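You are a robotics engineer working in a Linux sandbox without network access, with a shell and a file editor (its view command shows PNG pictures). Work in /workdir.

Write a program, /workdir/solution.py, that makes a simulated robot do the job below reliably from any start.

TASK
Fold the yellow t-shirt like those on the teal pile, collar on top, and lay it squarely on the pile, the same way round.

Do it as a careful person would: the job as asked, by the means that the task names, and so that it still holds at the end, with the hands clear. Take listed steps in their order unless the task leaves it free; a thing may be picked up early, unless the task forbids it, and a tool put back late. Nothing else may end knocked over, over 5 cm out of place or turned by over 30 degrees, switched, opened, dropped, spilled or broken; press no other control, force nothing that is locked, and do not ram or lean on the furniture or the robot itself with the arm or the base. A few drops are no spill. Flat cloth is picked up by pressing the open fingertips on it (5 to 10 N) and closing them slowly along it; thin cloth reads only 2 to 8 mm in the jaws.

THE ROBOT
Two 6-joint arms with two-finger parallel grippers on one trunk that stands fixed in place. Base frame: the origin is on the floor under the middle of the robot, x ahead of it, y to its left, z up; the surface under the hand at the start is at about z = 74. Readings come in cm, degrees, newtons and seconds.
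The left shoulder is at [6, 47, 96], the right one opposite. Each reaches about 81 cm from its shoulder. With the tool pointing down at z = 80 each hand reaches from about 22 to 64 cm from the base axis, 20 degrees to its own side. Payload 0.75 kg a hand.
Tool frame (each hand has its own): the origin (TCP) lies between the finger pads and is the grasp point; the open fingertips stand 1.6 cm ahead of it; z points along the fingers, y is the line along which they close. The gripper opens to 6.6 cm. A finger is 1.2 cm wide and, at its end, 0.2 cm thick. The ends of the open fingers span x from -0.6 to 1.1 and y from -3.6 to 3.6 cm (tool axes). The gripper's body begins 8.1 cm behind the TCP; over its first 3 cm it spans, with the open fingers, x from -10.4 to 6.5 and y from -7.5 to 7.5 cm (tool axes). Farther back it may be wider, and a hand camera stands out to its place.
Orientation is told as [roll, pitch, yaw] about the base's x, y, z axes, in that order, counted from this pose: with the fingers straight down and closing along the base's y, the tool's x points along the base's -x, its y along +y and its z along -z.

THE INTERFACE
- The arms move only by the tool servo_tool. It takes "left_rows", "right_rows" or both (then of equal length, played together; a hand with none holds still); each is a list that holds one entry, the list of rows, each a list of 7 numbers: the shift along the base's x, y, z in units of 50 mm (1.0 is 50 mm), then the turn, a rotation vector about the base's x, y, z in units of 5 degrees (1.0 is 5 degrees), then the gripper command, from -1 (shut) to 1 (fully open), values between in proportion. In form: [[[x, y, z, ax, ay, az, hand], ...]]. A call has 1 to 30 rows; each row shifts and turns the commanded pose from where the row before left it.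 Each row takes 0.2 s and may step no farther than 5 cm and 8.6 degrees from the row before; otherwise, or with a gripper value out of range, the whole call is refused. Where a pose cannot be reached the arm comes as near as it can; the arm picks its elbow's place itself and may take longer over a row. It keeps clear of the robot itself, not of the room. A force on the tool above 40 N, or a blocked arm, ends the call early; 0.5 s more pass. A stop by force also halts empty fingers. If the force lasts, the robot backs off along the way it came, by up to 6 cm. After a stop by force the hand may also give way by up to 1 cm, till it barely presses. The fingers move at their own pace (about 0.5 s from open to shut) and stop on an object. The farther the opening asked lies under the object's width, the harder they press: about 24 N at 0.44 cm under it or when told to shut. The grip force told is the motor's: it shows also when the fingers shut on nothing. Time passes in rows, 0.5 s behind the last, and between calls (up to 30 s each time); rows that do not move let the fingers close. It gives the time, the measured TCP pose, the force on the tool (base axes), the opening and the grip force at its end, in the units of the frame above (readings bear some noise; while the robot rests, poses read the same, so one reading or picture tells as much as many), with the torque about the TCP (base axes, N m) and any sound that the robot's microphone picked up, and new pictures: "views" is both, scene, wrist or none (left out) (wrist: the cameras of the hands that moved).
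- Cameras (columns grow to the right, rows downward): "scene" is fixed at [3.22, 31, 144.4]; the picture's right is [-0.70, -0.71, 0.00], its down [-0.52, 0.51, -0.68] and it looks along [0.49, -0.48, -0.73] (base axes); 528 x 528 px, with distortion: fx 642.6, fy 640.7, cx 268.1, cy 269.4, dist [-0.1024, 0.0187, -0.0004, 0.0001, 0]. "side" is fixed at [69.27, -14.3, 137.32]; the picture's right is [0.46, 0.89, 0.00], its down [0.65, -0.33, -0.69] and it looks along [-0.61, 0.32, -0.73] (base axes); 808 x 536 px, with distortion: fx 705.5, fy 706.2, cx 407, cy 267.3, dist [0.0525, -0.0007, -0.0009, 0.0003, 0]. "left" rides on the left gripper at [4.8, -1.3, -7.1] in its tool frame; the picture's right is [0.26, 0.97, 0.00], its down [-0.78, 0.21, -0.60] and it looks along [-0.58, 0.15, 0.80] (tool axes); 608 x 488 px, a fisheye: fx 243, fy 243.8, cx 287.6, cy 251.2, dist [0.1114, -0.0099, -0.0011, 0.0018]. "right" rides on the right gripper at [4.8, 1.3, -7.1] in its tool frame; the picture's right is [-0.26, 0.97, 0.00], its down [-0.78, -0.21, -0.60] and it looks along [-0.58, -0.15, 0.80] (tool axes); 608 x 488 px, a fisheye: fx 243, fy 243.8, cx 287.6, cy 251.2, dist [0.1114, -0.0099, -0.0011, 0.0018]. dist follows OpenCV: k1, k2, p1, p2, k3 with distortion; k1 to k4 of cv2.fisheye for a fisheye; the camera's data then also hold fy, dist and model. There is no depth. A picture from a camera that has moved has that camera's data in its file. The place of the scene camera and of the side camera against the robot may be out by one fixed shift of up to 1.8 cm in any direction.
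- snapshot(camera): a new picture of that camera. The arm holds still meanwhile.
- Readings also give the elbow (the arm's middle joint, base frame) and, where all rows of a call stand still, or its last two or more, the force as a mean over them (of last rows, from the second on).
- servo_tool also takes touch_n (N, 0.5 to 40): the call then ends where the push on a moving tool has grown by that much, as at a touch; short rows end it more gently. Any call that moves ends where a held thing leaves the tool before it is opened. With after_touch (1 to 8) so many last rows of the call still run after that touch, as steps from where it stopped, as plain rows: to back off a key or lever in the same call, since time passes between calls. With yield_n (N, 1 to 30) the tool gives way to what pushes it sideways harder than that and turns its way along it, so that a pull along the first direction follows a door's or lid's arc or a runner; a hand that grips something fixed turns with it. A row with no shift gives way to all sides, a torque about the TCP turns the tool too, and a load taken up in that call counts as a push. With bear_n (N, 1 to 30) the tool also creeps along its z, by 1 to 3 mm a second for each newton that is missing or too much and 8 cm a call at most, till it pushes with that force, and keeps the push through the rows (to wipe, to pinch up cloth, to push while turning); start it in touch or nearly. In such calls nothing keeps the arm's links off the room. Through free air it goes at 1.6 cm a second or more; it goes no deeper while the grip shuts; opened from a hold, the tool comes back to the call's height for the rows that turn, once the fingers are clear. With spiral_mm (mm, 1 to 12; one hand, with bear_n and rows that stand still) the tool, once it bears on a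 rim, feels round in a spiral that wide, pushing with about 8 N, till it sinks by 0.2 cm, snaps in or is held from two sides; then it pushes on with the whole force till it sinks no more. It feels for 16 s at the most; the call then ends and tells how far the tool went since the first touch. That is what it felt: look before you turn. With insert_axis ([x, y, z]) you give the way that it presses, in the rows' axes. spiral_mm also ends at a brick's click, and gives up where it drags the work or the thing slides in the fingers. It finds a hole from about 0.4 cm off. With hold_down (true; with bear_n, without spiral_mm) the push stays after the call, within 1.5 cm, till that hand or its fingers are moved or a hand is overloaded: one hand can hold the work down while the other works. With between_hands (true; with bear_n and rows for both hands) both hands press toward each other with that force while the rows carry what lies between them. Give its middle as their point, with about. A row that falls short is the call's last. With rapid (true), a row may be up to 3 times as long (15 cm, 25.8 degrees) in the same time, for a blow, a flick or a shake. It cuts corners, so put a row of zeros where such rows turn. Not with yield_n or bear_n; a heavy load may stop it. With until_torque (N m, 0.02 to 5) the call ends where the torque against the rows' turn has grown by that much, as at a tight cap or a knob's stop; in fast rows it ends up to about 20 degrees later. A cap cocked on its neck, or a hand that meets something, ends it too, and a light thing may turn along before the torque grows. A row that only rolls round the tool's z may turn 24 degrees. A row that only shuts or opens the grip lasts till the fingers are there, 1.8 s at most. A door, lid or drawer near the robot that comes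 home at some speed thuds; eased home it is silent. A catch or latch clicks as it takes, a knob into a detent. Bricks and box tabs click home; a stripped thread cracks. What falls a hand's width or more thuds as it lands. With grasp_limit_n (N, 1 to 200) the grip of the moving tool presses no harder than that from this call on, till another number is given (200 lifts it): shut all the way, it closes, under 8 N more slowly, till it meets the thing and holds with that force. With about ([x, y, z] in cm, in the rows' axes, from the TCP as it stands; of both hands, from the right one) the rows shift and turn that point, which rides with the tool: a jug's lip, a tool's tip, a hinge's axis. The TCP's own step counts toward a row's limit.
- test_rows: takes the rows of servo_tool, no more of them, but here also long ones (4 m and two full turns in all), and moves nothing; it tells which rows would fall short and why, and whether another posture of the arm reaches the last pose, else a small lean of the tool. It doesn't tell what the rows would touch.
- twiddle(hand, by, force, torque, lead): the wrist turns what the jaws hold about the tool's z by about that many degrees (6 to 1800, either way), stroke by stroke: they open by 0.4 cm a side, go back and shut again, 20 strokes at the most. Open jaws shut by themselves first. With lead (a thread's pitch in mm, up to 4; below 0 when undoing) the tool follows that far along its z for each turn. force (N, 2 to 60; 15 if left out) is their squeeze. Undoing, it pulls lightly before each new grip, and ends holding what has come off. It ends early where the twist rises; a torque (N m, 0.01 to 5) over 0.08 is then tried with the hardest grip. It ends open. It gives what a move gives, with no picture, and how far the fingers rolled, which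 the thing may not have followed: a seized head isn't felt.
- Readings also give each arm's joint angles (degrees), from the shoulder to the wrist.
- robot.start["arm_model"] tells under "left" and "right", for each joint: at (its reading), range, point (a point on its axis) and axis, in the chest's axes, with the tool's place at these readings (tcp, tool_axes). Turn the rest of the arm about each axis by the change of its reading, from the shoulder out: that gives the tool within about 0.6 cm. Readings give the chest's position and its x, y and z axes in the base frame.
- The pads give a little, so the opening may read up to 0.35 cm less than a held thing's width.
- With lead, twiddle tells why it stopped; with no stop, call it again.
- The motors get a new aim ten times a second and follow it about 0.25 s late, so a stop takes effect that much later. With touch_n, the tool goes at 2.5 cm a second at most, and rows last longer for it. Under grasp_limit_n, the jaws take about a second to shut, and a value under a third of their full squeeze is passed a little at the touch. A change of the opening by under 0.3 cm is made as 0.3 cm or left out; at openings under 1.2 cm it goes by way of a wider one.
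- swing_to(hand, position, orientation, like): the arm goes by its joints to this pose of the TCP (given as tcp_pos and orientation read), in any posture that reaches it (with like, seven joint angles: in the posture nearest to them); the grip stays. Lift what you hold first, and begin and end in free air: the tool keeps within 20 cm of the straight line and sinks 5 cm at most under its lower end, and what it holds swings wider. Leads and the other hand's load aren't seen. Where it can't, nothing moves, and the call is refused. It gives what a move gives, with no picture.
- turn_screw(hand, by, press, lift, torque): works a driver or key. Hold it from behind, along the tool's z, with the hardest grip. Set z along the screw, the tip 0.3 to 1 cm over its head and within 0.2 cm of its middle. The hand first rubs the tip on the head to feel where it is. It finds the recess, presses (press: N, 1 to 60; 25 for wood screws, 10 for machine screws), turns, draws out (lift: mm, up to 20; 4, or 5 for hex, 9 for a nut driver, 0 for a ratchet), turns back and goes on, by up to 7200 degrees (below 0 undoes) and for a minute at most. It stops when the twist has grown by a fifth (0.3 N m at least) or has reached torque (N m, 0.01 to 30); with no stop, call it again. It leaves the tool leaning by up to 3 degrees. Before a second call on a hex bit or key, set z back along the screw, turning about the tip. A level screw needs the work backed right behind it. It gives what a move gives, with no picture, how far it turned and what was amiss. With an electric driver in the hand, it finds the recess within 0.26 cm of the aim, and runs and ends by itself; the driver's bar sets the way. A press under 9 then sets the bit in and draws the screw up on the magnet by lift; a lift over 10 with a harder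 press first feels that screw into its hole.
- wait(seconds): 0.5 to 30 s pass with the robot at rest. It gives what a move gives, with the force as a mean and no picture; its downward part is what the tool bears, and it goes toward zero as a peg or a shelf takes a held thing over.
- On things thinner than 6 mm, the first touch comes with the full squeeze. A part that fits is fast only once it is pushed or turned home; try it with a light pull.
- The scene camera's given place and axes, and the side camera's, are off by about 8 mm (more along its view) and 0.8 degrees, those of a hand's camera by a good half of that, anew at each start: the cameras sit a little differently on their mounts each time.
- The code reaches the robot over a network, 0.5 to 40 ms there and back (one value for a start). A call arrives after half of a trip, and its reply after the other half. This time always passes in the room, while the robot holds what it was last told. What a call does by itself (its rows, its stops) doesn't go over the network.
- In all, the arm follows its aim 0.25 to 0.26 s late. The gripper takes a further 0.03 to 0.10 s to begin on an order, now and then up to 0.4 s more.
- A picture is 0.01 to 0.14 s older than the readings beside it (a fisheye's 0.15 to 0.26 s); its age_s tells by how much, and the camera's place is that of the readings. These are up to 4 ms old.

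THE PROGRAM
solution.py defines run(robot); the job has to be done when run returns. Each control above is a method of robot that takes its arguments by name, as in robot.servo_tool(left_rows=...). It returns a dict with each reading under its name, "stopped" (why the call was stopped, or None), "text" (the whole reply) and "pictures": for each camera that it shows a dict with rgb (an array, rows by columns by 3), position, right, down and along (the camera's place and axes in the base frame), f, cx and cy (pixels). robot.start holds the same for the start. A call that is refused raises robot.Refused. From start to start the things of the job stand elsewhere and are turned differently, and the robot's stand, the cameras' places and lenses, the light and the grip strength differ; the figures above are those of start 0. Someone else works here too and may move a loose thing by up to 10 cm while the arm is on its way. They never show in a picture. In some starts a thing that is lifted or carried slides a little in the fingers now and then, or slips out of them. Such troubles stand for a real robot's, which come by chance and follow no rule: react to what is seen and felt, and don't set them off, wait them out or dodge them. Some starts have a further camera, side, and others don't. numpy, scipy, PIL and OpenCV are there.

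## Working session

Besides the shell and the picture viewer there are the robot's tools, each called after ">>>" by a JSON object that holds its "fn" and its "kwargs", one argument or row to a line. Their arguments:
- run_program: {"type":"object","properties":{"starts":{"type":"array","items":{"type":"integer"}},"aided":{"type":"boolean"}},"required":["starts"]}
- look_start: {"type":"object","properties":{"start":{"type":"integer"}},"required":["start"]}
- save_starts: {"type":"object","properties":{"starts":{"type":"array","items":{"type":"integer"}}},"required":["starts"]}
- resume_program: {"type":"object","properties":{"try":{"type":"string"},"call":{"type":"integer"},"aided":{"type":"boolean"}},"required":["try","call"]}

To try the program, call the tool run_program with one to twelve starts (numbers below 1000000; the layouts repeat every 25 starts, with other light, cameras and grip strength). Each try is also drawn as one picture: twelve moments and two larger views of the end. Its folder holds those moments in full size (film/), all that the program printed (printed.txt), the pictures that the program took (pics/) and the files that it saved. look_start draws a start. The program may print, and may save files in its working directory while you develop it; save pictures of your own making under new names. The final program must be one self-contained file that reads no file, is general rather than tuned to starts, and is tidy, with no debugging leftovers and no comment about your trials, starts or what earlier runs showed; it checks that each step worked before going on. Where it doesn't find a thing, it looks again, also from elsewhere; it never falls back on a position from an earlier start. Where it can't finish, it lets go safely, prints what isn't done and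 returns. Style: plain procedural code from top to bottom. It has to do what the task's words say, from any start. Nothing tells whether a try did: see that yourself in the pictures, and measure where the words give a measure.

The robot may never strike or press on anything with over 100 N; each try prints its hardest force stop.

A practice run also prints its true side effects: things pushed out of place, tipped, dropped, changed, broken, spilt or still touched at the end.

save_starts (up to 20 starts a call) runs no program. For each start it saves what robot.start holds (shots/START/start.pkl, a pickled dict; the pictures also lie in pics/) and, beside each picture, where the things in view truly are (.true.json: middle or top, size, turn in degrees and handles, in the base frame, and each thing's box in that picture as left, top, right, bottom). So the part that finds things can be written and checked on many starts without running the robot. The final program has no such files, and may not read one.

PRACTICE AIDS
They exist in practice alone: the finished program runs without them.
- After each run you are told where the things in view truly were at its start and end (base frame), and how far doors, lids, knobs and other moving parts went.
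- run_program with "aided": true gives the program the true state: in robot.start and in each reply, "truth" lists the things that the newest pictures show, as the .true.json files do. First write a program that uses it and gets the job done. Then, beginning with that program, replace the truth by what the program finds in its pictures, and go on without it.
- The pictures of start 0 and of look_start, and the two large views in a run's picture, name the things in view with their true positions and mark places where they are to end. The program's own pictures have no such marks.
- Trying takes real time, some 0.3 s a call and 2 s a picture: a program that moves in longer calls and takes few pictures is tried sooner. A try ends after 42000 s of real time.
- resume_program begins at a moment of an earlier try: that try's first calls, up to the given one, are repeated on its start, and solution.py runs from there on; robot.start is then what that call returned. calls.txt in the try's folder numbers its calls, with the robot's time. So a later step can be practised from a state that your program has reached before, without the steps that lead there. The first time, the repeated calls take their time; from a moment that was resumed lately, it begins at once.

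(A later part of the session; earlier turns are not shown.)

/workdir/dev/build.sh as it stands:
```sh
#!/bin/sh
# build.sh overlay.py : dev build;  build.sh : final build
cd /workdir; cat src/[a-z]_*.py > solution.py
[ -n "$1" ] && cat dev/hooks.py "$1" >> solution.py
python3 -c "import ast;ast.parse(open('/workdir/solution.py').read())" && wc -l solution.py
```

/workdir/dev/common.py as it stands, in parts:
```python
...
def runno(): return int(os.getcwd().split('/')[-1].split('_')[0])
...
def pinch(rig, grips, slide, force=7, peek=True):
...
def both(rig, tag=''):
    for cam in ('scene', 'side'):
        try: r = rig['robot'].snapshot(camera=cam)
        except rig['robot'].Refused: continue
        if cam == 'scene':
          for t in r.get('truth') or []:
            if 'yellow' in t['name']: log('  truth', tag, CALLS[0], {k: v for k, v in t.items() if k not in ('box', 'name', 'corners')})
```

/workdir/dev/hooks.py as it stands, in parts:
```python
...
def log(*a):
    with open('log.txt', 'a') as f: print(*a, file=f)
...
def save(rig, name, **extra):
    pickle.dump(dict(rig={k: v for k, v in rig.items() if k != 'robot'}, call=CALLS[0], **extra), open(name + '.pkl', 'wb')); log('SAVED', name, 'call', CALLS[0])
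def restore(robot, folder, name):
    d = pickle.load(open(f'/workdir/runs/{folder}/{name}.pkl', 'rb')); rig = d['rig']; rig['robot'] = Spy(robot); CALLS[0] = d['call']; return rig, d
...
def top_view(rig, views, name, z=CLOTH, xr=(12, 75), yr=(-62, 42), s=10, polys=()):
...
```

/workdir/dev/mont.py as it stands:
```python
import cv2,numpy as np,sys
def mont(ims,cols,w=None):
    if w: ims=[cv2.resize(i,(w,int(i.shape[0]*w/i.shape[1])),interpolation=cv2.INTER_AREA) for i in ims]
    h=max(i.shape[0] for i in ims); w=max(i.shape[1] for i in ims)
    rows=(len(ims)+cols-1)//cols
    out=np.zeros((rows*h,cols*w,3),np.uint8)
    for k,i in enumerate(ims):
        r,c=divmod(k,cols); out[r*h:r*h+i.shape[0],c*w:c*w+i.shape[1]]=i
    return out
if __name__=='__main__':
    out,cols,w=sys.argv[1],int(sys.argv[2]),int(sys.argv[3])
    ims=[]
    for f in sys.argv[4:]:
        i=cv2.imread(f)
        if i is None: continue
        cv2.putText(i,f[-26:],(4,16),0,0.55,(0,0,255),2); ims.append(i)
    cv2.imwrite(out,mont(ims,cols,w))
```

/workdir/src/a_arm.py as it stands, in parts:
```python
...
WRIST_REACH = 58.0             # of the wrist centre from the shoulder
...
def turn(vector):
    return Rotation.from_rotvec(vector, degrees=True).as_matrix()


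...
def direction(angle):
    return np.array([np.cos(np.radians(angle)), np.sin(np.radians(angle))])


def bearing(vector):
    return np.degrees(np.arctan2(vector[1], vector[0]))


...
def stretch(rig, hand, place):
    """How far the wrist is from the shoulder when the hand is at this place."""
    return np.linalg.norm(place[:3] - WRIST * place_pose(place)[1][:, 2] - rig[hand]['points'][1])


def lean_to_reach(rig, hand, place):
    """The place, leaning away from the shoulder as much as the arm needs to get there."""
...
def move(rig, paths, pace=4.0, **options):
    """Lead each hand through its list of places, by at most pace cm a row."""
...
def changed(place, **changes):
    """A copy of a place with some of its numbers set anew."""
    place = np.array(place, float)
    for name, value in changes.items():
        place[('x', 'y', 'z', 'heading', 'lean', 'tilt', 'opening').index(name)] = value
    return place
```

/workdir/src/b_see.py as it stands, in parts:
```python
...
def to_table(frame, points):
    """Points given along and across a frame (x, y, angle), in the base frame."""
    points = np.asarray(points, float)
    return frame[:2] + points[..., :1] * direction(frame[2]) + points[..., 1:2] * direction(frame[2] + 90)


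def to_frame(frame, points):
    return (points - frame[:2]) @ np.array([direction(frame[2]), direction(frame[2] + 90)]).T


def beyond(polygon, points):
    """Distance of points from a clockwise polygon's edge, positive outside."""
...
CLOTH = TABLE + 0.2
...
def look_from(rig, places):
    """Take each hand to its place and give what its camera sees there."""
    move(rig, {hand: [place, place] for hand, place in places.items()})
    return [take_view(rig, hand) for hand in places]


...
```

View /tmp/m.png

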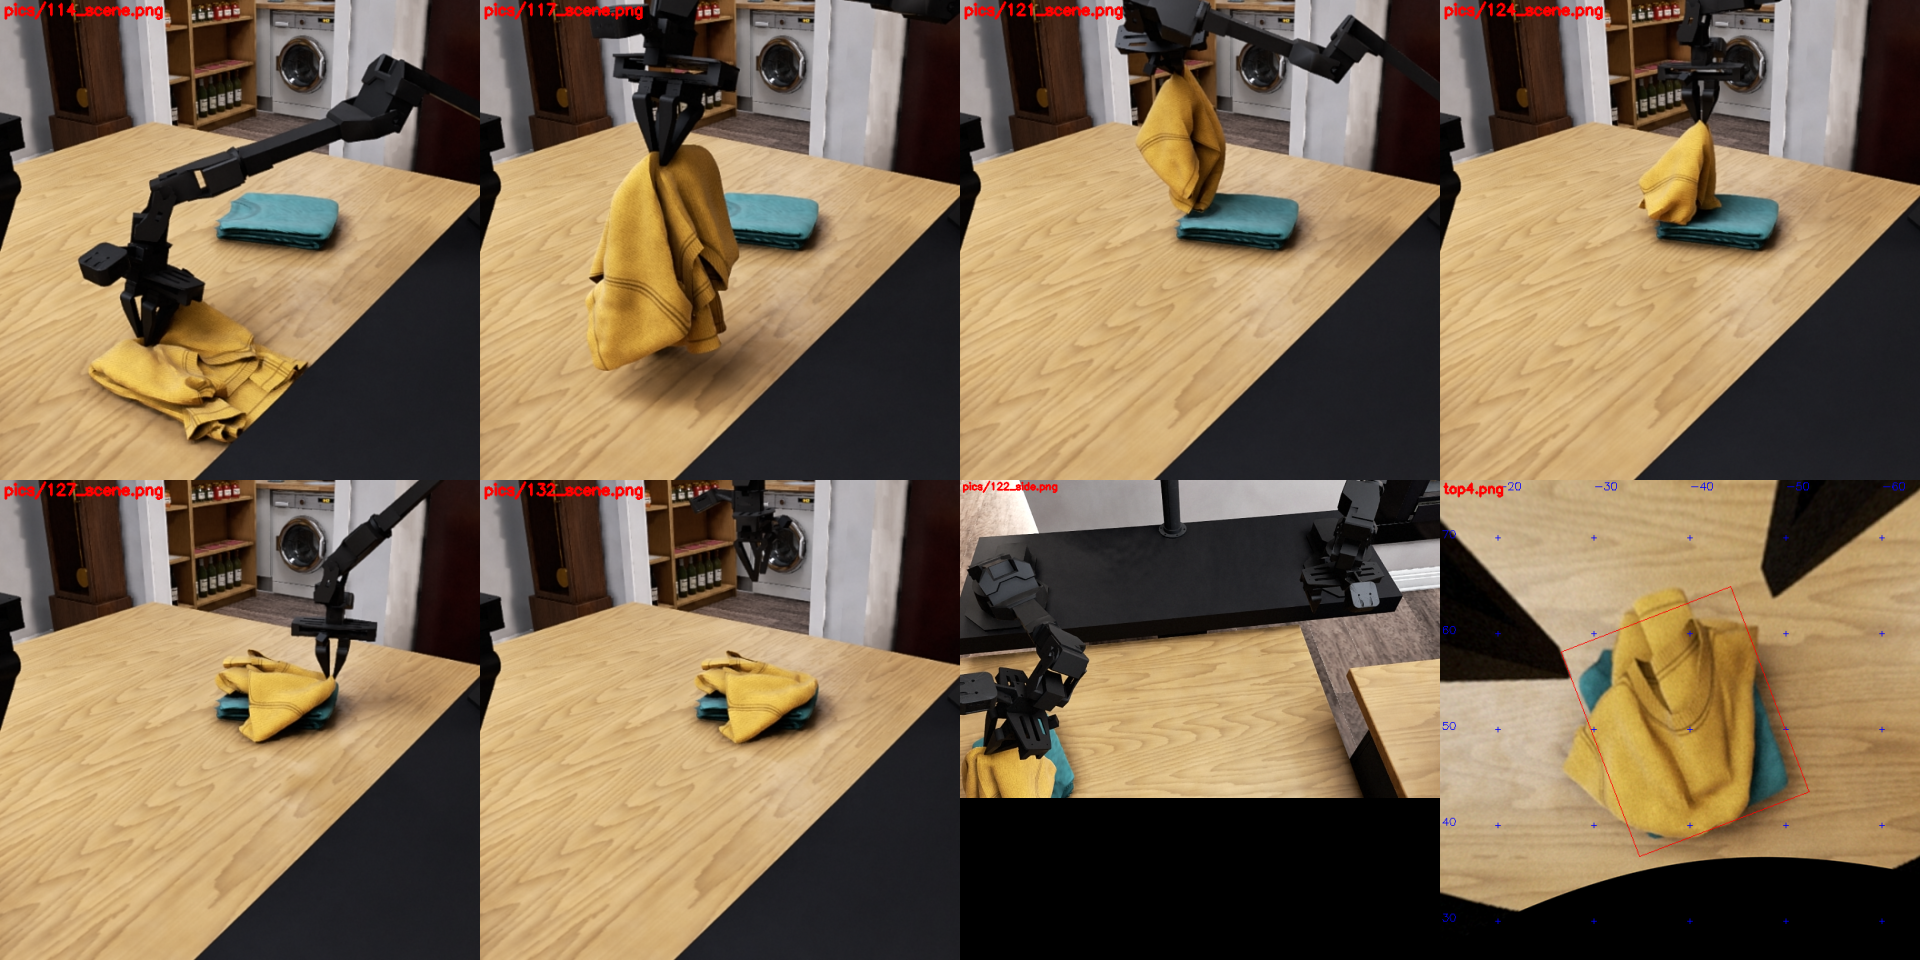

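```bash
cd /workdir
cat >> dev/common.py <<'E'
def reach_out(rig, hand, tip, heading, opening=0, least=0):
    away = bearing(np.array(tip[:2]) - rig[hand]['points'][1, :2])
    for lean in np.arange(least, 55, 0.5):
        R = turn(np.r_[direction(away - 90), 0] * lean) @ turn([0, 0, heading])
        a, b, c = Rotation.from_matrix(R).as_euler('ZYX', degrees=True)
        p = np.array([*tip, heading + (a - heading + 180) % 360 - 180, -b, c, opening])
        if stretch(rig, hand, p) <= WRIST_REACH - 0.3: break
    return p
def dubins_right(a0, h0, a1, h1, r0, r1, step=1.0):
    c0 = a0 + r0 * direction(h0 - 90); c1 = a1 + r1 * direction(h1 - 90); D = np.linalg.norm(c1 - c0)
    hm = bearing(c1 - c0) + np.degrees(np.arcsin((r1 - r0) / D))
    out = [(c0 + r0 * direction(h + 90), h) for h in np.linspace(h0, hm, int(abs(h0 - hm) / 6) + 2)]
    p, q = out[-1][0], c1 + r1 * direction(hm + 90)
    out += [(p + (q - p) * k, hm) for k in np.linspace(0, 1, int(np.linalg.norm(q - p) / 2) + 2)[1:]]
    out += [(c1 + r1 * direction(h + 90), h) for h in np.linspace(hm, h1, int(abs(h1 - hm) / 6) + 2)[1:]]
    return out
BOX = np.array([[1, 1], [1, -1], [-1, -1], [-1, 1]]) * [11.45, 9.45]
E
cat dev/common.py > dev/e7.py; cat >> dev/e7.py <<'E'

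def run(robot):
    rig, d = restore(robot, '012_start20', 'half')
    pile = np.array([50.8, -39.5, 21]); h = 'right'
    op = 3.6
    g = lean_to_reach(rig, h, np.array([42.6, 10.0, CLOTH + 0.3, 48, 10, 0, op]))
    move(rig, {'left': [np.array([35, 35, 100, 0, 0, 0, 6.6])], h: [changed(g, z=90)]})
    pinch(rig, {h: g}, {h: 0.1 * direction(138)}); both(rig, 'closed')
    p = rig[h]['place'].copy(); L = 18
    end = to_table(pile, [-9.5, -7.5]); h1 = pile[2] - 140
    path = dubins_right(p[:2] - L * direction(42), 42, end - (L + 6) * direction(h1), h1, 8, 8)
    path += [(path[-1][0] + k * direction(h1), h1) for k in (2, 4, 6)]
    places = []
    for a, hd in path:
        xy = a + L * direction(hd); gap = beyond(BOX, to_frame(pile, xy[None]))[0]
        places.append(reach_out(rig, h, [*xy, np.interp(gap, [2, 12], [81, 77.5])], hd + 6))
    move(rig, {h: [changed(p, z=78)]}, pace=1.5)
    for part in np.array_split(places, 6):
        move(rig, {h: part}, pace=2.2); both(rig, 'drag')
    p = rig[h]['place'].copy()
    move(rig, {h: [changed(p, z=79.5), changed(p, z=79.4, opening=2), changed(p, z=79.5, opening=4), changed(p, opening=4, z=90)]})
    views = look_from(rig, {h: np.array([*pile[:2], 100, pile[2], 0, 0, 6.6])}); both(rig, 'end')
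    top_view(rig, views, 'top4', xr=(28, 76), yr=(-64, -14), s=12, z=79, polys=[to_table(pile, BOX)])
    save(rig, 'laid', views=views)
E
dev/build.sh dev/e7.py
```

```text
520 solution.py
```

>>> {"fn": "resume_program", "kwargs": {
  "try": "012_start20",
  "call": 88,
  "aided": true
}}

```text
start 20: the program ran to its end; ended at 114 s after 33 calls; force stops 0; side effects: none; picture: runs/014_start20/film.png
truly, at the start (base frame, cm): yellow t-shirt middle [43.5, 4.5, 74.2], its own corners (two of the hem, then the upper outer ends) [[20.2, -11.9, 74.2], [20.5, 21.4, 74.2], [55.3, 29.6, 74.3], [54.7, -20.9, 74.3]], the middle of its top edge [63.8, 4.3, 74.2], 100% lying open
truly, at the end (base frame, cm): yellow t-shirt middle [53.9, -41.9, 79.1], its own corners (two of the hem, then the upper outer ends) [[67.2, -37.3, 75.0], [66.0, -50.2, 76.3], [56.4, -42.5, 78.7], [49.7, -41.3, 80.1]], the middle of its top edge [60.8, -43.3, 79.4], 30% lying open; folded teal t-shirt middle [49.5, -42.2, 77.1], turned -93.0 degrees; folded teal t-shirt middle [51.7, -40.3, 75.0], turned -78.0 degrees
```

```bash
cd /workdir/runs/014_start20; cut -c1-200 log.txt | grep -v truth;  python3 ../../dev/mont.py /tmp/m.png 4 480 $(ls pics/*scene.png | tail -8) $(ls pics/*side.png | tail -7 | head -3) top4.png
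```

```text
#89 t=82.4 real=2 l n=7 [ 35.   35.  100.    0.    0.    0.    6.6] d=[0.08 0.08 0.27] dR=[-0.1 -0.2  0.8] F=[3.5, -2.1, 1.1] o=6.36 g=0.1  
#89 t=82.4 real=2 r n=7 [42.6 10.  90.  48.  31.5  0.   3.6] d=[ 0.   -0.02 -0.38] dR=[-0.4  0.5 -0.2] F=[-5.3, -9.4, -0.7] o=3.63 g=0.0  
#90 t=83.7 real=8 r n=4 [42.6 10.  76.5 48.  27.5  0.   3.6] d=[-0.05 -0.12  0.28] dR=[ 0.6 -0.2  0.3] F=[-1.4, -0.7, 1.8] o=3.63 g=0.1  
#91 t=84.7 real=27 r n=2 [42.6 10.  74.7 48.  27.5  0.   3.6] d=[0.24 0.15 0.81] dR=[ 0.4 -0.5  0.3] F=[-4.6, -7.3, 7.9] o=3.63 g=0.1  
#92 t=86.2 real=63 r n=5 [42.6 10.  74.7 48.  27.5  0.   3.6] d=[0.28 0.24 0.74] dR=[ 0.6 -0.6  0.4] F=[-5.4, -9.9, 9.6] o=3.63 g=0.0 {'bear_n': 7, 'insert_axis': [0, 0, -1]} 
#94 t=93.4 real=230 r n=7 [42.6 10.  74.7 48.  27.5  0.   3.6] d=[0.37 0.47 0.78] dR=[ 1.1 -0.9  0.1] F=[-6.8, -9.5, 10.2] o=0.55 g=4.2 {'bear_n': 7, 'insert_axis': [0, 0, -1]} 
#98 t=95.2 real=269 r n=3 [42.5 10.1 78.  48.  27.5  0.   0. ] d=[-0.59 -0.97 -2.4 ] dR=[-2.4  1.7 -0.4] F=[-0.7, -1.1, -0.9] o=0.22 g=32.7  
#99 t=97.3 real=314 r n=8 [52.2  0.7 77.5  5.6 18.7 15.3  0. ] d=[-0.29  0.16 -0.06] dR=[-0.3 -0.3 -0.4] F=[-1.2, -1.4, -3.0] o=0.22 g=33.0  
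#102 t=99.5 real=359 r n=8 [ 53.1 -14.5  77.5 -37.5  -0.    0.    0. ] d=[0.23 0.32 0.31] dR=[-1.  -0.5  0.3] F=[10.0, 6.2, -3.5] o=0.18 g=33.1  
#105 t=101.5 real=393 r n=7 [ 59.7 -24.9  80.9 -43.3   1.    2.3   0. ] d=[ 0.09 -0.01  0.48] dR=[ 0.1 -0.2 -0.5] F=[8.4, 4.0, -1.5] o=0.18 g=33.4  
#108 t=103.6 real=431 r n=7 [ 66.1 -35.2  80.2 -49.5   5.2   9.1   0. ] d=[-0.23  0.17 -0.4 ] dR=[0.2 0.3 0.7] F=[-1.5, -0.2, -2.8] o=0.18 g=32.6  
#111 t=105.6 real=474 r n=7 [ 55.4 -43.7  81.  -89.7  -0.    0.    0. ] d=[ 0.41 -0.23  0.5 ] dR=[-1.3  0.   0. ] F=[8.2, 0.6, -1.5] o=0.18 g=33.0  
#114 t=107.7 real=516 r n=7 [  44.6  -49.9   81.  -113.    -0.     0.     0. ] d=[0.02 0.33 0.69] dR=[-0.3 -0.4 -0.4] F=[6.7, 0.5, -1.9] o=0.18 g=33.3  
#117 t=109.7 real=552 r n=6 [  44.6  -49.9   90.  -113.    -0.     0.     4. ] d=[ 0.04 -0.34 -0.06] dR=[-0.1 -0.2 -0.2] F=[-0.3, 0.9, -3.3] o=4.03 g=0.1  
#118 t=114.0 real=555 r n=19 [ 50.8 -39.5 100.   21.    0.    0.    6.6] d=[0.09 0.07 0.05] dR=[ 0.5  1.2 -0.1] F=[-6.9, -1.6, -2.6] o=6.59 g=0.1  
SAVED laid call 121
```

View /tmp/m.png

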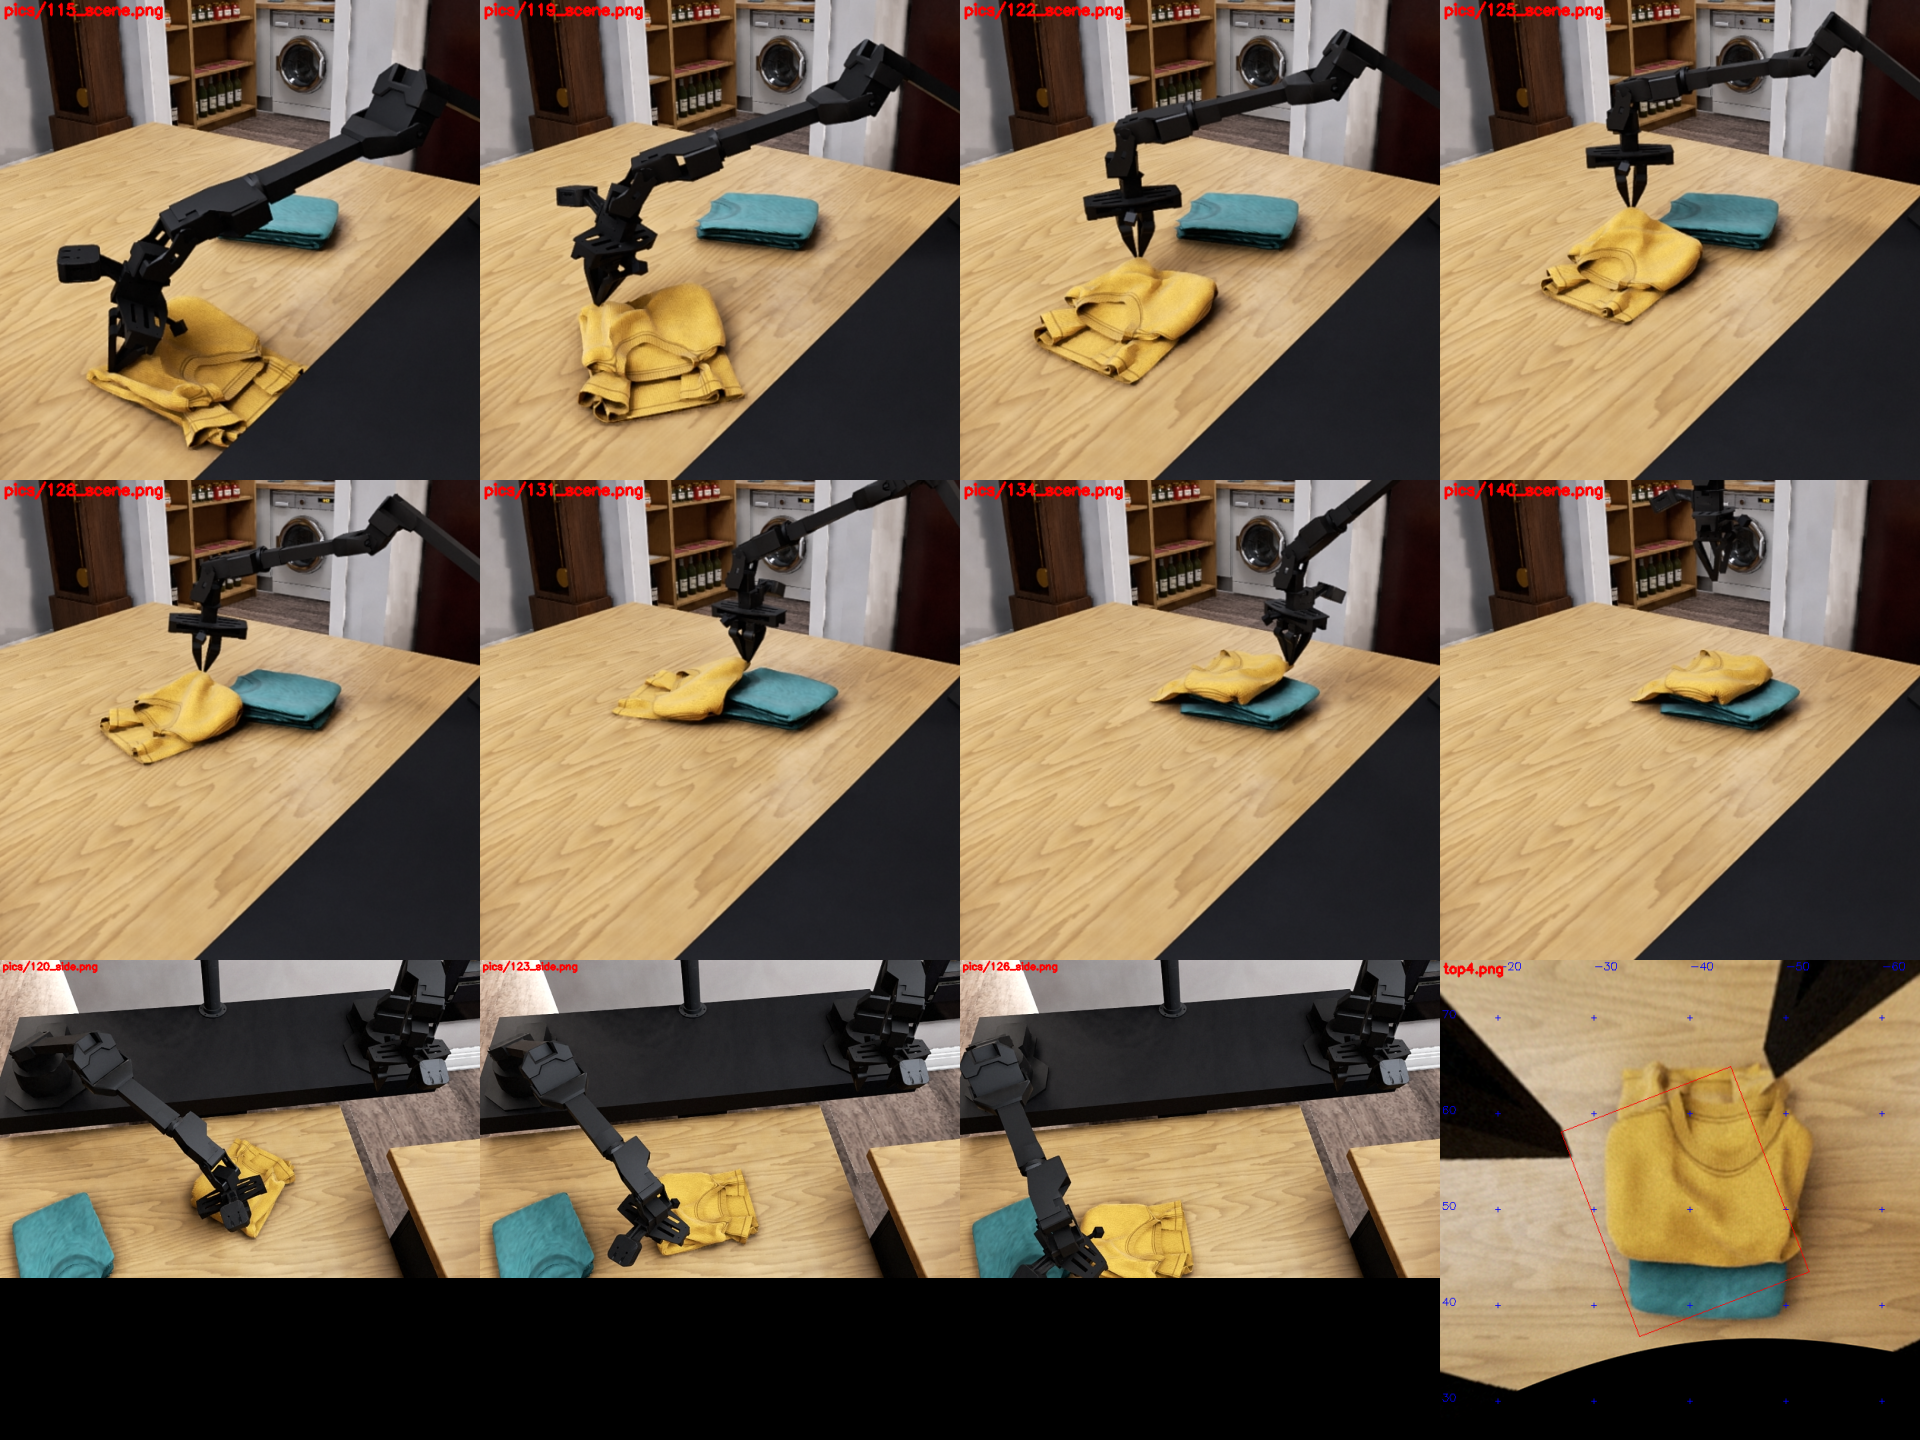

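```bash
cd /workdir
grep truth runs/014_start20/log.txt | cut -c1-260; cat runs/014_start20/calls.txt | tail -34 | tr '\n' ';'
```

```text
  truth closed 96 {'centre': [36.5, 3.6, 75.4], 'top_z': 79.1, 'own_corners': [[23.2, -1.5, 75.4], [26.3, 13.2, 76.4], [34.5, 4.8, 74.6], [42.4, 3.2, 75.5]], 'lies_open': 0.29, 'neck': [27.5, 3.1, 75.0]}
  truth drag 100 {'centre': [41.7, 0.8, 75.6], 'top_z': 78.9, 'own_corners': [[28.0, 5.3, 75.3], [39.6, 15.0, 76.5], [40.8, 3.2, 74.6], [46.0, -3.4, 75.4]], 'lies_open': 0.31, 'neck': [35.0, 6.3, 75.0]}
  truth drag 103 {'centre': [46.2, -6.2, 75.6], 'top_z': 79.1, 'own_corners': [[40.1, 7.1, 75.3], [55.0, 5.4, 76.4], [47.3, -3.7, 74.6], [46.2, -12.1, 75.5]], 'lies_open': 0.31, 'neck': [46.0, 2.0, 74.9]}
  truth drag 106 {'centre': [53.4, -17.4, 76.3], 'top_z': 82.4, 'own_corners': [[47.7, -4.1, 75.3], [62.5, -6.2, 76.4], [54.6, -15.3, 74.5], [53.3, -23.2, 76.6]], 'lies_open': 0.3, 'neck': [53.5, -9.6, 74.6]}
  truth drag 109 {'centre': [61.9, -24.6, 76.3], 'top_z': 81.1, 'own_corners': [[60.6, -10.3, 75.2], [73.8, -17.0, 76.4], [63.4, -23.1, 74.5], [60.2, -28.2, 76.9]], 'lies_open': 0.29, 'neck': [65.0, -18.0, 74.6]}
  truth drag 112 {'centre': [62.6, -34.6, 77.4], 'top_z': 82.6, 'own_corners': [[73.7, -25.7, 75.3], [75.4, -40.3, 76.4], [64.5, -35.0, 75.4], [58.8, -34.3, 80.0]], 'lies_open': 0.3, 'neck': [69.1, -34.3, 75.0]}
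  truth drag 115 {'centre': [54.0, -41.9, 79.3], 'top_z': 83.2, 'own_corners': [[67.2, -37.3, 75.0], [66.0, -50.2, 76.4], [56.4, -42.5, 78.7], [49.7, -41.1, 80.2]], 'lies_open': 0.3, 'neck': [60.8, -43.3, 79.5]}
  truth end 120 {'centre': [53.9, -41.9, 79.1], 'top_z': 82.7, 'own_corners': [[67.2, -37.3, 75.0], [66.0, -50.2, 76.3], [56.4, -42.5, 78.7], [49.7, -41.3, 80.1]], 'lies_open': 0.3, 'neck': [60.8, -43.3, 79.4]}
88 80.2 s snapshot;89 82.4 s servo_tool;90 83.7 s servo_tool;91 84.7 s servo_tool;92 86.2 s servo_tool;93 86.2 s snapshot;94 93.4 s servo_tool;95 93.4 s snapshot;96 93.4 s snapshot;97 93.4 s snapshot;98 95.2 s servo_tool;99 97.3 s servo_tool;100 97.3 s snapshot;101 97.3 s snapshot;102 99.5 s servo_tool;103 99.5 s snapshot;104 99.6 s snapshot;105 101.5 s servo_tool;106 101.5 s snapshot;107 101.6 s snapshot;108 103.6 s servo_tool;109 103.7 s snapshot;110 103.7 s snapshot;111 105.6 s servo_tool;112 105.7 s snapshot;113 105.7 s snapshot;114 107.7 s servo_tool;115 107.7 s snapshot;116 107.7 s snapshot;117 109.7 s servo_tool;118 114.0 s servo_tool;119 114.0 s snapshot;120 114.1 s snapshot;121 114.1 s snapshot;
```

```bash
cd /workdir && python3 - <<'E'
s=open('dev/common.py').read()
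s=s.replace("""            if 'yellow' in t['name']: log('  truth', tag, CALLS[0], {k: v for k, v in t.items() if k not in ('box', 'name', 'corners')})
""","""            if 'yellow' in t['name']: log('  truth', tag, CALLS[0], t['centre'], t['top_z'], t['own_corners'], t['neck'])
          teal = [(t['centre'][:2], t['yaw'] + 90) for t in r.get('truth') or [] if 'teal' in t['name']]
          if teal: log('  teal', teal)
""")
open('dev/common.py','w').write(s)
E
cat dev/common.py > dev/e8.py; cat >> dev/e8.py <<'E'

def run(robot):
    rig, d = restore(robot, '012_start20', 'half'); CALLS[0] = 104; rig['now'] = robot.start if 'right_joint angles' in robot.start else rig['robot'].wait(seconds=0.5)
    pile = np.array([50.8, -39.5, 21]); h = 'right'
    rig[h]['place'] = np.array([53.1, -14.5, 77.5, -37.5, 0, 0, 0]); rig[h]['trail'] *= 0
    high = {15: 82.5, 16: 86}.get(runno(), 82.5)
    L = 17; h1 = pile[2] - 144; hm = pile[2] - 103
    a0 = rig[h]['place'][:2] - L * direction(-50); a1 = to_table(pile, [-9, -7]) - L * direction(h1)
    am = a1 - 16 * direction(hm) + 1.5 * direction(hm + 90)
    path = dubins_right(a0, -50, am, hm, 100, 14) if 0 else []
    pts = [(a0 + k * direction(-50), -50) for k in (2, 4, 6)]
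    a, hd = pts[-1]
    while hd > hm: hd -= 5; a = a + 1.0 * direction(hd); pts.append((a, hd))
    pts += dubins_right(a, hd + 8, a1, h1, 5, 6)[2:]
    places = []
    for a, hd in pts:
        xy = a + L * direction(hd); gap = beyond(BOX, to_frame(pile, xy[None]))[0]
        on = np.linalg.norm(a - a1)
        places.append(reach_out(rig, h, [*xy, min(np.interp(on, [24, 36], [high, 78]), np.interp(on, [3, 16], [81, high]))], hd + 12))
    for part in np.array_split(places, 5):
        move(rig, {h: part}, pace=2.2); both(rig, 'drag')
    p = rig[h]['place'].copy()
    move(rig, {h: [changed(p, z=79.5), changed(p, z=79.4, opening=2), changed(p, z=79.5, opening=4), changed(p, opening=4, z=90)]})
    views = look_from(rig, {h: np.array([*pile[:2], 100, pile[2], 0, 0, 6.6])}); both(rig, 'end')
    top_view(rig, views, 'top4', xr=(28, 76), yr=(-64, -14), s=12, z=79, polys=[to_table(pile, BOX)])
E
dev/build.sh dev/e8.py
```

```text
523 solution.py
```

>>> {"fn": "resume_program", "kwargs": {
  "try": "014_start20",
  "call": 104,
  "aided": true
}}

```text
start 20: the program ran to its end; ended at 116 s after 20 calls; force stops 0; side effects: none; picture: runs/015_start20/film.png
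truly, at the start (base frame, cm): yellow t-shirt middle [43.5, 4.5, 74.2], its own corners (two of the hem, then the upper outer ends) [[20.2, -11.9, 74.2], [20.5, 21.4, 74.2], [55.3, 29.6, 74.3], [54.7, -20.9, 74.3]], the middle of its top edge [63.8, 4.3, 74.2], 100% lying open
truly, at the end (base frame, cm): yellow t-shirt middle [54.2, -41.7, 79.2], its own corners (two of the hem, then the upper outer ends) [[67.1, -36.0, 75.3], [66.6, -48.8, 77.0], [56.8, -42.6, 78.9], [49.6, -41.2, 79.3]], the middle of its top edge [61.6, -42.7, 79.5], 30% lying open; folded teal t-shirt middle [51.4, -42.1, 77.1], turned -88.0 degrees; folded teal t-shirt middle [52.3, -40.0, 75.0], turned -73.0 degrees
```

>>> {"fn": "resume_program", "kwargs": {
  "try": "014_start20",
  "call": 104,
  "aided": true
}}

```text
start 20: the program ran to its end; ended at 116 s after 20 calls; force stops 0; side effects: none; picture: runs/016_start20/film.png
truly, at the start (base frame, cm): yellow t-shirt middle [43.5, 4.5, 74.2], its own corners (two of the hem, then the upper outer ends) [[20.2, -11.9, 74.2], [20.5, 21.4, 74.2], [55.3, 29.6, 74.3], [54.7, -20.9, 74.3]], the middle of its top edge [63.8, 4.3, 74.2], 100% lying open
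truly, at the end (base frame, cm): yellow t-shirt middle [54.5, -41.7, 79.3], its own corners (two of the hem, then the upper outer ends) [[67.4, -35.8, 75.3], [66.6, -49.2, 76.7], [57.2, -42.6, 78.7], [50.4, -40.9, 79.4]], the middle of its top edge [61.6, -43.2, 79.5], 30% lying open; folded teal t-shirt middle [51.5, -41.6, 77.1], turned -88.0 degrees; folded teal t-shirt middle [52.3, -39.9, 75.0], turned -73.0 degrees
```

```bash
cd /workdir/runs; for r in 015 016; do cut -c1-130 ${r}_start20/log.txt | grep -v truth; done;  python3 ../dev/mont.py /tmp/m.png 6 330 $(ls 015_start20/pics/*scene.png | tail -6 | head -5) 015_start20/top4.png $(ls 016_start20/pics/*scene.png | tail -6 | head -5) 016_start20/top4.png
```

```text
#105 t=101.5 real=351 r n=7 [ 54.7 -24.1  81.3 -53.   -0.    0.    0. ] d=[0.17 0.05 1.04] dR=[ 0.2 -0.3 -0.1] F=[9.4, 3.9, -1.4] 
  teal [([50.8, -39.5], 21.0), ([52.1, -39.7], 19.0)]
#108 t=103.7 real=388 r n=8 [ 54.8 -29.7  82.5 -57.7  -0.    0.    0. ] d=[ 0.13 -0.08  0.94] dR=[-0.1 -0.5 -0.7] F=[-7.8, -2.3, -
  teal [([50.8, -39.5], 21.0), ([52.1, -39.7], 19.0)]
#111 t=105.5 real=420 r n=6 [ 58.7 -40.3  81.9 -57.7  -0.    0.    0. ] d=[-0.06  0.12 -0.2 ] dR=[ 0.1 -0.  -0. ] F=[-8.0, -0.6, -
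  teal [([51.2, -40.8], 13.0), ([52.2, -39.9], 17.0)]
#114 t=107.4 real=459 r n=6 [ 55.9 -48.5  81.1 -75.5  -0.    0.    0. ] d=[ 0.02  0.2  -0.46] dR=[0.1 0.4 0.7] F=[7.9, 0.0, -2.1] 
  teal [([51.4, -42.1], 2.0), ([52.3, -40.0], 17.0)]
#117 t=109.2 real=498 r n=6 [  44.9  -49.3   81.  -111.    -0.     0.     0. ] d=[ 0.24 -0.32  0.68] dR=[-0.8 -0.1 -0.3] F=[6.5, -
  teal [([51.4, -42.1], 2.0), ([52.3, -40.0], 17.0)]
#120 t=111.2 real=536 r n=6 [  44.9  -49.3   90.  -111.    -0.     0.     4. ] d=[-0.06  0.13 -0.22] dR=[-0.3 -0.2 -0.1] F=[-0.8, 
#121 t=115.5 real=539 r n=19 [ 50.8 -39.5 100.   21.    0.    0.    6.6] d=[-0.06 -0.08  0.24] dR=[ 0.6  1.3 -0.2] F=[-7.3, -1.4, 
  teal [([51.4, -42.1], 2.0), ([52.3, -40.0], 17.0)]
#105 t=101.9 real=44 r n=9 [ 54.7 -24.1  83.9 -53.   -0.    0.    0. ] d=[0.31 0.03 1.19] dR=[ 0.  -0.4 -0.1] F=[9.7, 4.1, -1.0] o
  teal [([50.8, -39.5], 21.0), ([52.1, -39.7], 19.0)]
#108 t=104.2 real=76 r n=8 [ 54.8 -29.7  86.  -57.7  -0.    0.    0. ] d=[-0.04 -0.02  0.72] dR=[ 0.2 -0.5 -0.6] F=[-8.0, -2.3, -1
  teal [([50.8, -39.5], 21.0), ([52.1, -39.7], 19.0)]
#111 t=106.0 real=106 r n=6 [ 58.7 -40.3  84.  -57.7  -0.    0.    0. ] d=[-0.    0.13 -0.24] dR=[0.1 0.1 0.2] F=[-7.3, -0.7, 0.0]
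  teal [([51.4, -40.7], 11.0), ([52.2, -39.8], 18.0)]
#114 t=107.8 real=140 r n=6 [ 55.9 -48.5  81.3 -75.5  -0.    0.    0. ] d=[-0.07  0.19 -0.3 ] dR=[-0.2  0.2  0.7] F=[7.9, 0.1, -2.
  teal [([51.5, -41.6], 2.0), ([52.3, -39.9], 17.0)]
#117 t=109.6 real=179 r n=6 [  44.9  -49.3   81.  -111.    -0.     0.     0. ] d=[ 0.26 -0.31  0.58] dR=[-0.5 -0.  -0.3] F=[6.5, -
  teal [([51.5, -41.6], 2.0), ([52.3, -39.9], 17.0)]
#120 t=111.6 real=211 r n=6 [  44.9  -49.3   90.  -111.    -0.     0.     4. ] d=[-0.07  0.09 -0.22] dR=[-0.2 -0.2 -0.3] F=[-0.9, 
#121 t=115.9 real=214 r n=19 [ 50.8 -39.5 100.   21.    0.    0.    6.6] d=[-0.06 -0.08  0.24] dR=[ 0.6  1.3 -0.2] F=[-7.3, -1.4, 
  teal [([51.5, -41.6], 2.0), ([52.3, -39.9], 17.0)]
```

View /tmp/m.png

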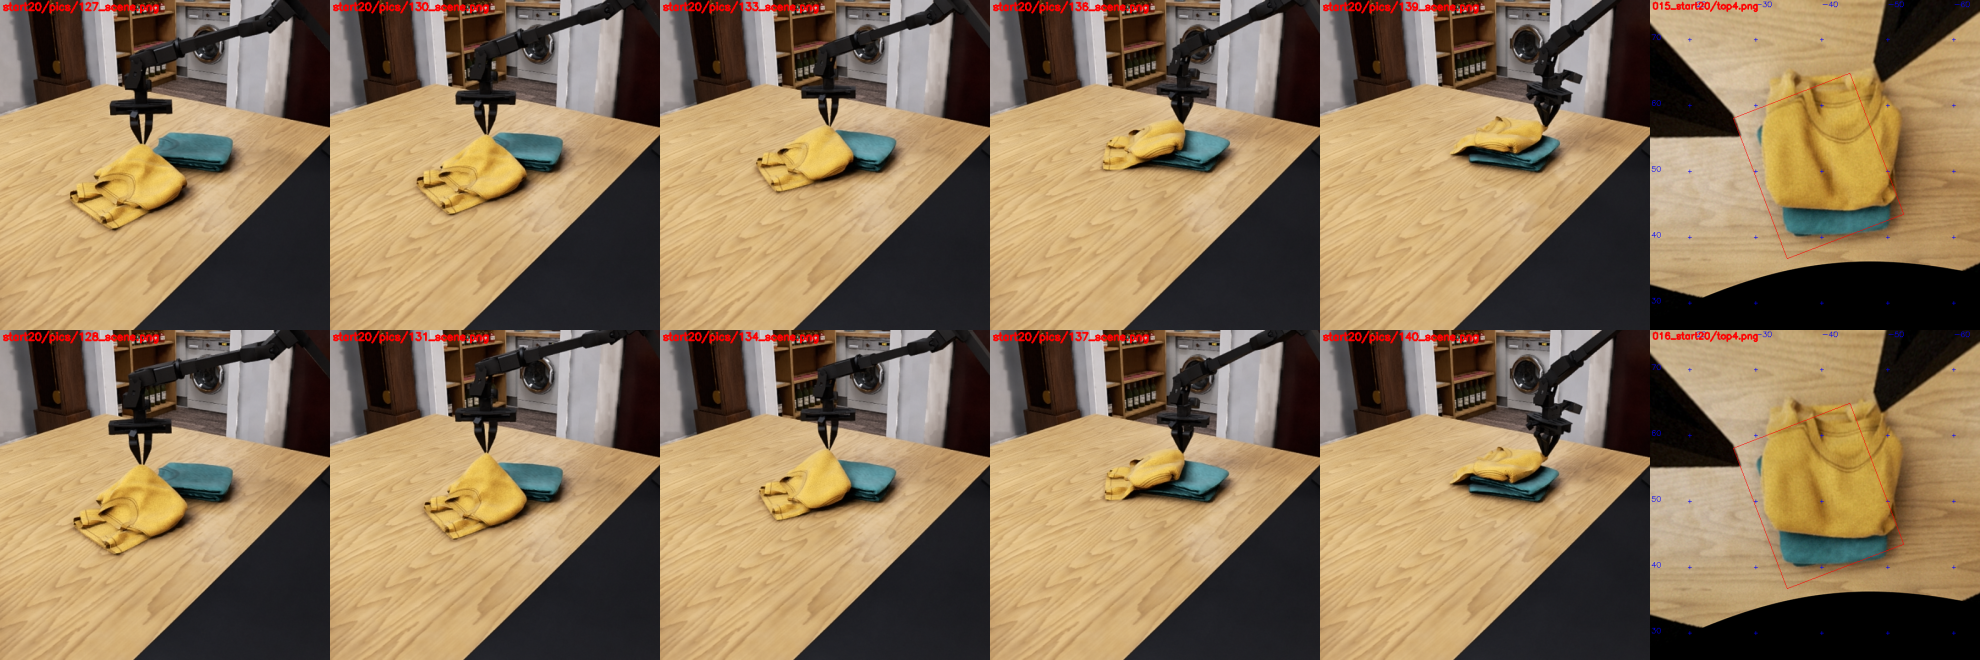

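```bash
cd /workdir
cat dev/common.py > dev/e8.py; cat >> dev/e8.py <<'E'

def run(robot):
    rig, d = restore(robot, '012_start20', 'half'); CALLS[0] = 104; rig['now'] = robot.start if 'right_joint angles' in robot.start else rig['robot'].wait(seconds=0.5)
    pile = np.array([50.8, -39.5, 21]); h = 'right'
    rig[h]['place'] = np.array([53.1, -14.5, 77.5, -37.5, 0, 0, 0]); rig[h]['trail'] *= 0
    high = {17: 84, 18: 91}.get(runno(), 84)
    L = 17; h1 = pile[2] - 141; hm = pile[2] - 115
    a0 = rig[h]['place'][:2] - L * direction(-50); am = pile[:2] - 31 * direction(hm); h0 = bearing(am - a0)
    def place(a, hd, z): return reach_out(rig, h, [*(a + (L - max(0, z - 80) * 0.35) * direction(hd)), z], hd + 12)
    legs = [[place(a0 + (am - a0) * k, h0, 77.5) for k in np.linspace(0, 1, 5)] + [place(am, hd, z) for hd, z in zip(np.linspace(h0, hm, 9), np.interp(range(9), [0, 5], [77.5, 82]))]]
    zs = lambda r: np.interp(r, [4, 14, 22, 31], [81, high - 1, high, 82])
    for rs in ((29, 26, 23, 20), (17, 14, 11), (8, 4)):
        legs.append([place(pile[:2] - r * direction(hm), hm, zs(r)) for r in rs])
    legs.append([place(pile[:2] - 4 * direction(hm), hd, 80.5) for hd in np.linspace(hm, h1, 5)])
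    for part in legs:
        move(rig, {h: part}, pace=2.2); both(rig, 'drag')
    p = rig[h]['place'].copy()
    move(rig, {h: [changed(p, z=79.5), changed(p, z=79.4, opening=2), changed(p, z=79.5, opening=4), changed(p, opening=4, z=90)]})
    views = look_from(rig, {h: np.array([*pile[:2], 100, pile[2], 0, 0, 6.6])}); both(rig, 'end')
    top_view(rig, views, 'top4', xr=(28, 76), yr=(-64, -14), s=12, z=80, polys=[to_table(pile, BOX)])
E
dev/build.sh dev/e8.py
```

```text
518 solution.py
```

>>> {"fn": "resume_program", "kwargs": {
  "try": "014_start20",
  "call": 104,
  "aided": true
}}

```text
start 20: the program ran to its end; ended at 119 s after 20 calls; force stops 0; side effects: none; picture: runs/017_start20/film.png
truly, at the start (base frame, cm): yellow t-shirt middle [43.5, 4.5, 74.2], its own corners (two of the hem, then the upper outer ends) [[20.2, -11.9, 74.2], [20.5, 21.4, 74.2], [55.3, 29.6, 74.3], [54.7, -20.9, 74.3]], the middle of its top edge [63.8, 4.3, 74.2], 100% lying open
truly, at the end (base frame, cm): yellow t-shirt middle [48.4, -40.5, 79.5], its own corners (two of the hem, then the upper outer ends) [[57.6, -28.4, 79.1], [63.1, -41.1, 79.6], [51.3, -40.0, 78.8], [43.8, -42.6, 79.3]], the middle of its top edge [55.3, -37.7, 79.4], 32% lying open; folded teal t-shirt middle [50.8, -39.5, 77.1], turned -69.0 degrees; folded teal t-shirt middle [52.1, -39.7, 75.0], turned -71.0 degrees
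```

>>> {"fn": "resume_program", "kwargs": {
  "try": "014_start20",
  "call": 104,
  "aided": true
}}

```text
start 20: the program ran to its end; ended at 120 s after 20 calls; force stops 0; side effects: none; picture: runs/018_start20/film.png
truly, at the start (base frame, cm): yellow t-shirt middle [43.5, 4.5, 74.2], its own corners (two of the hem, then the upper outer ends) [[20.2, -11.9, 74.2], [20.5, 21.4, 74.2], [55.3, 29.6, 74.3], [54.7, -20.9, 74.3]], the middle of its top edge [63.8, 4.3, 74.2], 100% lying open
truly, at the end (base frame, cm): yellow t-shirt middle [48.8, -39.6, 79.7], its own corners (two of the hem, then the upper outer ends) [[56.8, -27.4, 78.0], [62.7, -40.4, 79.6], [50.8, -39.3, 78.7], [47.4, -37.1, 81.0]], the middle of its top edge [55.0, -37.2, 79.3], 29% lying open; folded teal t-shirt middle [50.9, -40.6, 77.1], turned -66.0 degrees; folded teal t-shirt middle [52.1, -39.7, 75.0], turned -71.0 degrees
```

```bash
cd /workdir/runs; for r in 017 018; do cut -c1-130 ${r}_start20/log.txt | cut -c1-90; done;  python3 ../dev/mont.py /tmp/m.png 6 330 $(ls 017_start20/pics/*scene.png | tail -6 | head -5) 017_start20/top4.png $(ls 018_start20/pics/*scene.png | tail -6 | head -5) 018_start20/top4.png
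```

```text
#105 t=105.8 real=98 r n=28 [ 51.8 -24.8  82.  -82.   -0.    0.    0. ] d=[ 0.21 -0.09  1.
  truth drag 106 [53.0, -17.4, 76.4] 83.7 [[56.1, -3.7, 75.4], [66.8, -13.0, 76.5], [55.7,
  teal [([50.8, -39.5], 21.0), ([52.1, -39.7], 19.0)]
#108 t=107.8 real=133 r n=7 [ 51.1 -35.2  83.8 -82.   -0.    0.    0. ] d=[-0.01  0.08  0.
  truth drag 109 [51.3, -25.4, 77.3] 84.6 [[55.3, -11.9, 75.3], [65.2, -21.6, 76.1], [53.7
  teal [([50.8, -39.5], 21.0), ([52.1, -39.7], 19.0)]
#111 t=109.6 real=170 r n=6 [ 50.4 -44.6  82.4 -82.   -0.    0.    0. ] d=[ 0.03  0.12 -0.
  truth drag 112 [51.2, -32.9, 78.8] 83.7 [[56.1, -19.4, 75.5], [65.1, -29.7, 76.3], [53.6
  teal [([50.8, -39.5], 21.0), ([52.1, -39.7], 19.0)]
#114 t=111.0 real=198 r n=4 [ 49.9 -52.1  81.  -82.   -0.    0.    0. ] d=[-0.01 -0.07  0.
  truth drag 115 [50.6, -40.2, 79.5] 82.8 [[55.5, -25.6, 78.7], [64.3, -36.0, 78.4], [53.0
  teal [([50.8, -39.5], 21.0), ([52.1, -39.7], 19.0)]
#117 t=112.6 real=230 r n=5 [  42.7  -50.1   80.5 -108.    -0.     0.     0. ] d=[ 0.21 -0
  truth drag 118 [48.3, -40.5, 79.5] 82.3 [[57.6, -28.4, 79.1], [63.1, -41.2, 79.6], [51.3
  teal [([50.8, -39.5], 21.0), ([52.1, -39.7], 19.0)]
#120 t=114.6 real=263 r n=6 [  42.7  -50.1   90.  -108.    -0.     0.     4. ] d=[ 0.05  0
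#121 t=119.0 real=266 r n=19 [ 50.8 -39.5 100.   21.    0.    0.    6.6] d=[ 0.01 -0.14  0
  truth end 123 [48.4, -40.5, 79.5] 82.3 [[57.6, -28.4, 79.1], [63.1, -41.1, 79.6], [51.3,
  teal [([50.8, -39.5], 21.0), ([52.1, -39.7], 19.0)]
#105 t=105.8 real=104 r n=28 [ 51.8 -24.8  82.  -82.   -0.    0.    0. ] d=[ 0.27 -0.12  1
  truth drag 106 [53.1, -17.4, 76.4] 83.7 [[56.1, -3.7, 75.4], [66.8, -12.9, 76.5], [55.7,
  teal [([50.8, -39.5], 21.0), ([52.1, -39.7], 19.0)]
#108 t=108.0 real=138 r n=8 [ 51.3 -32.8  90.8 -82.   -0.    0.    0. ] d=[0.14 0.21 0.47]
  truth drag 109 [51.6, -26.7, 80.2] 91.6 [[55.3, -15.0, 75.4], [64.4, -25.9, 75.9], [52.8
  teal [([50.8, -39.5], 21.0), ([52.1, -39.7], 19.0)]
#111 t=110.0 real=174 r n=7 [ 50.6 -42.9  87.3 -82.   -0.    0.    0. ] d=[-0.09 -0.21  0.
  truth drag 112 [51.2, -32.2, 80.1] 87.9 [[55.5, -19.7, 75.3], [64.6, -30.0, 76.7], [53.1
  teal [([50.8, -39.5], 21.0), ([52.1, -39.7], 19.0)]
#114 t=111.8 real=213 r n=6 [ 49.9 -52.1  81.  -82.   -0.    0.    0. ] d=[-0.    0.19  0.
  truth drag 115 [50.6, -39.0, 79.7] 82.9 [[54.6, -25.5, 76.6], [64.1, -35.4, 79.1], [52.5
  teal [([50.9, -40.6], 24.0), ([52.1, -39.7], 19.0)]
#117 t=113.4 real=245 r n=5 [  42.7  -50.1   80.5 -108.    -0.     0.     0. ] d=[ 0.09 -0
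  truth drag 118 [48.7, -39.6, 79.7] 82.6 [[56.8, -27.4, 78.1], [62.7, -40.4, 79.6], [50.8
  teal [([50.9, -40.6], 24.0), ([52.1, -39.7], 19.0)]
#120 t=115.4 real=280 r n=6 [  42.7  -50.1   90.  -108.    -0.     0.     4. ] d=[ 0.01  0
#121 t=119.8 real=283 r n=19 [ 50.8 -39.5 100.   21.    0.    0.    6.6] d=[ 0.05 -0.18  0
  truth end 123 [48.8, -39.6, 79.7] 82.6 [[56.8, -27.4, 78.0], [62.7, -40.4, 79.6], [50.8,
  teal [([50.9, -40.6], 24.0), ([52.1, -39.7], 19.0)]
```

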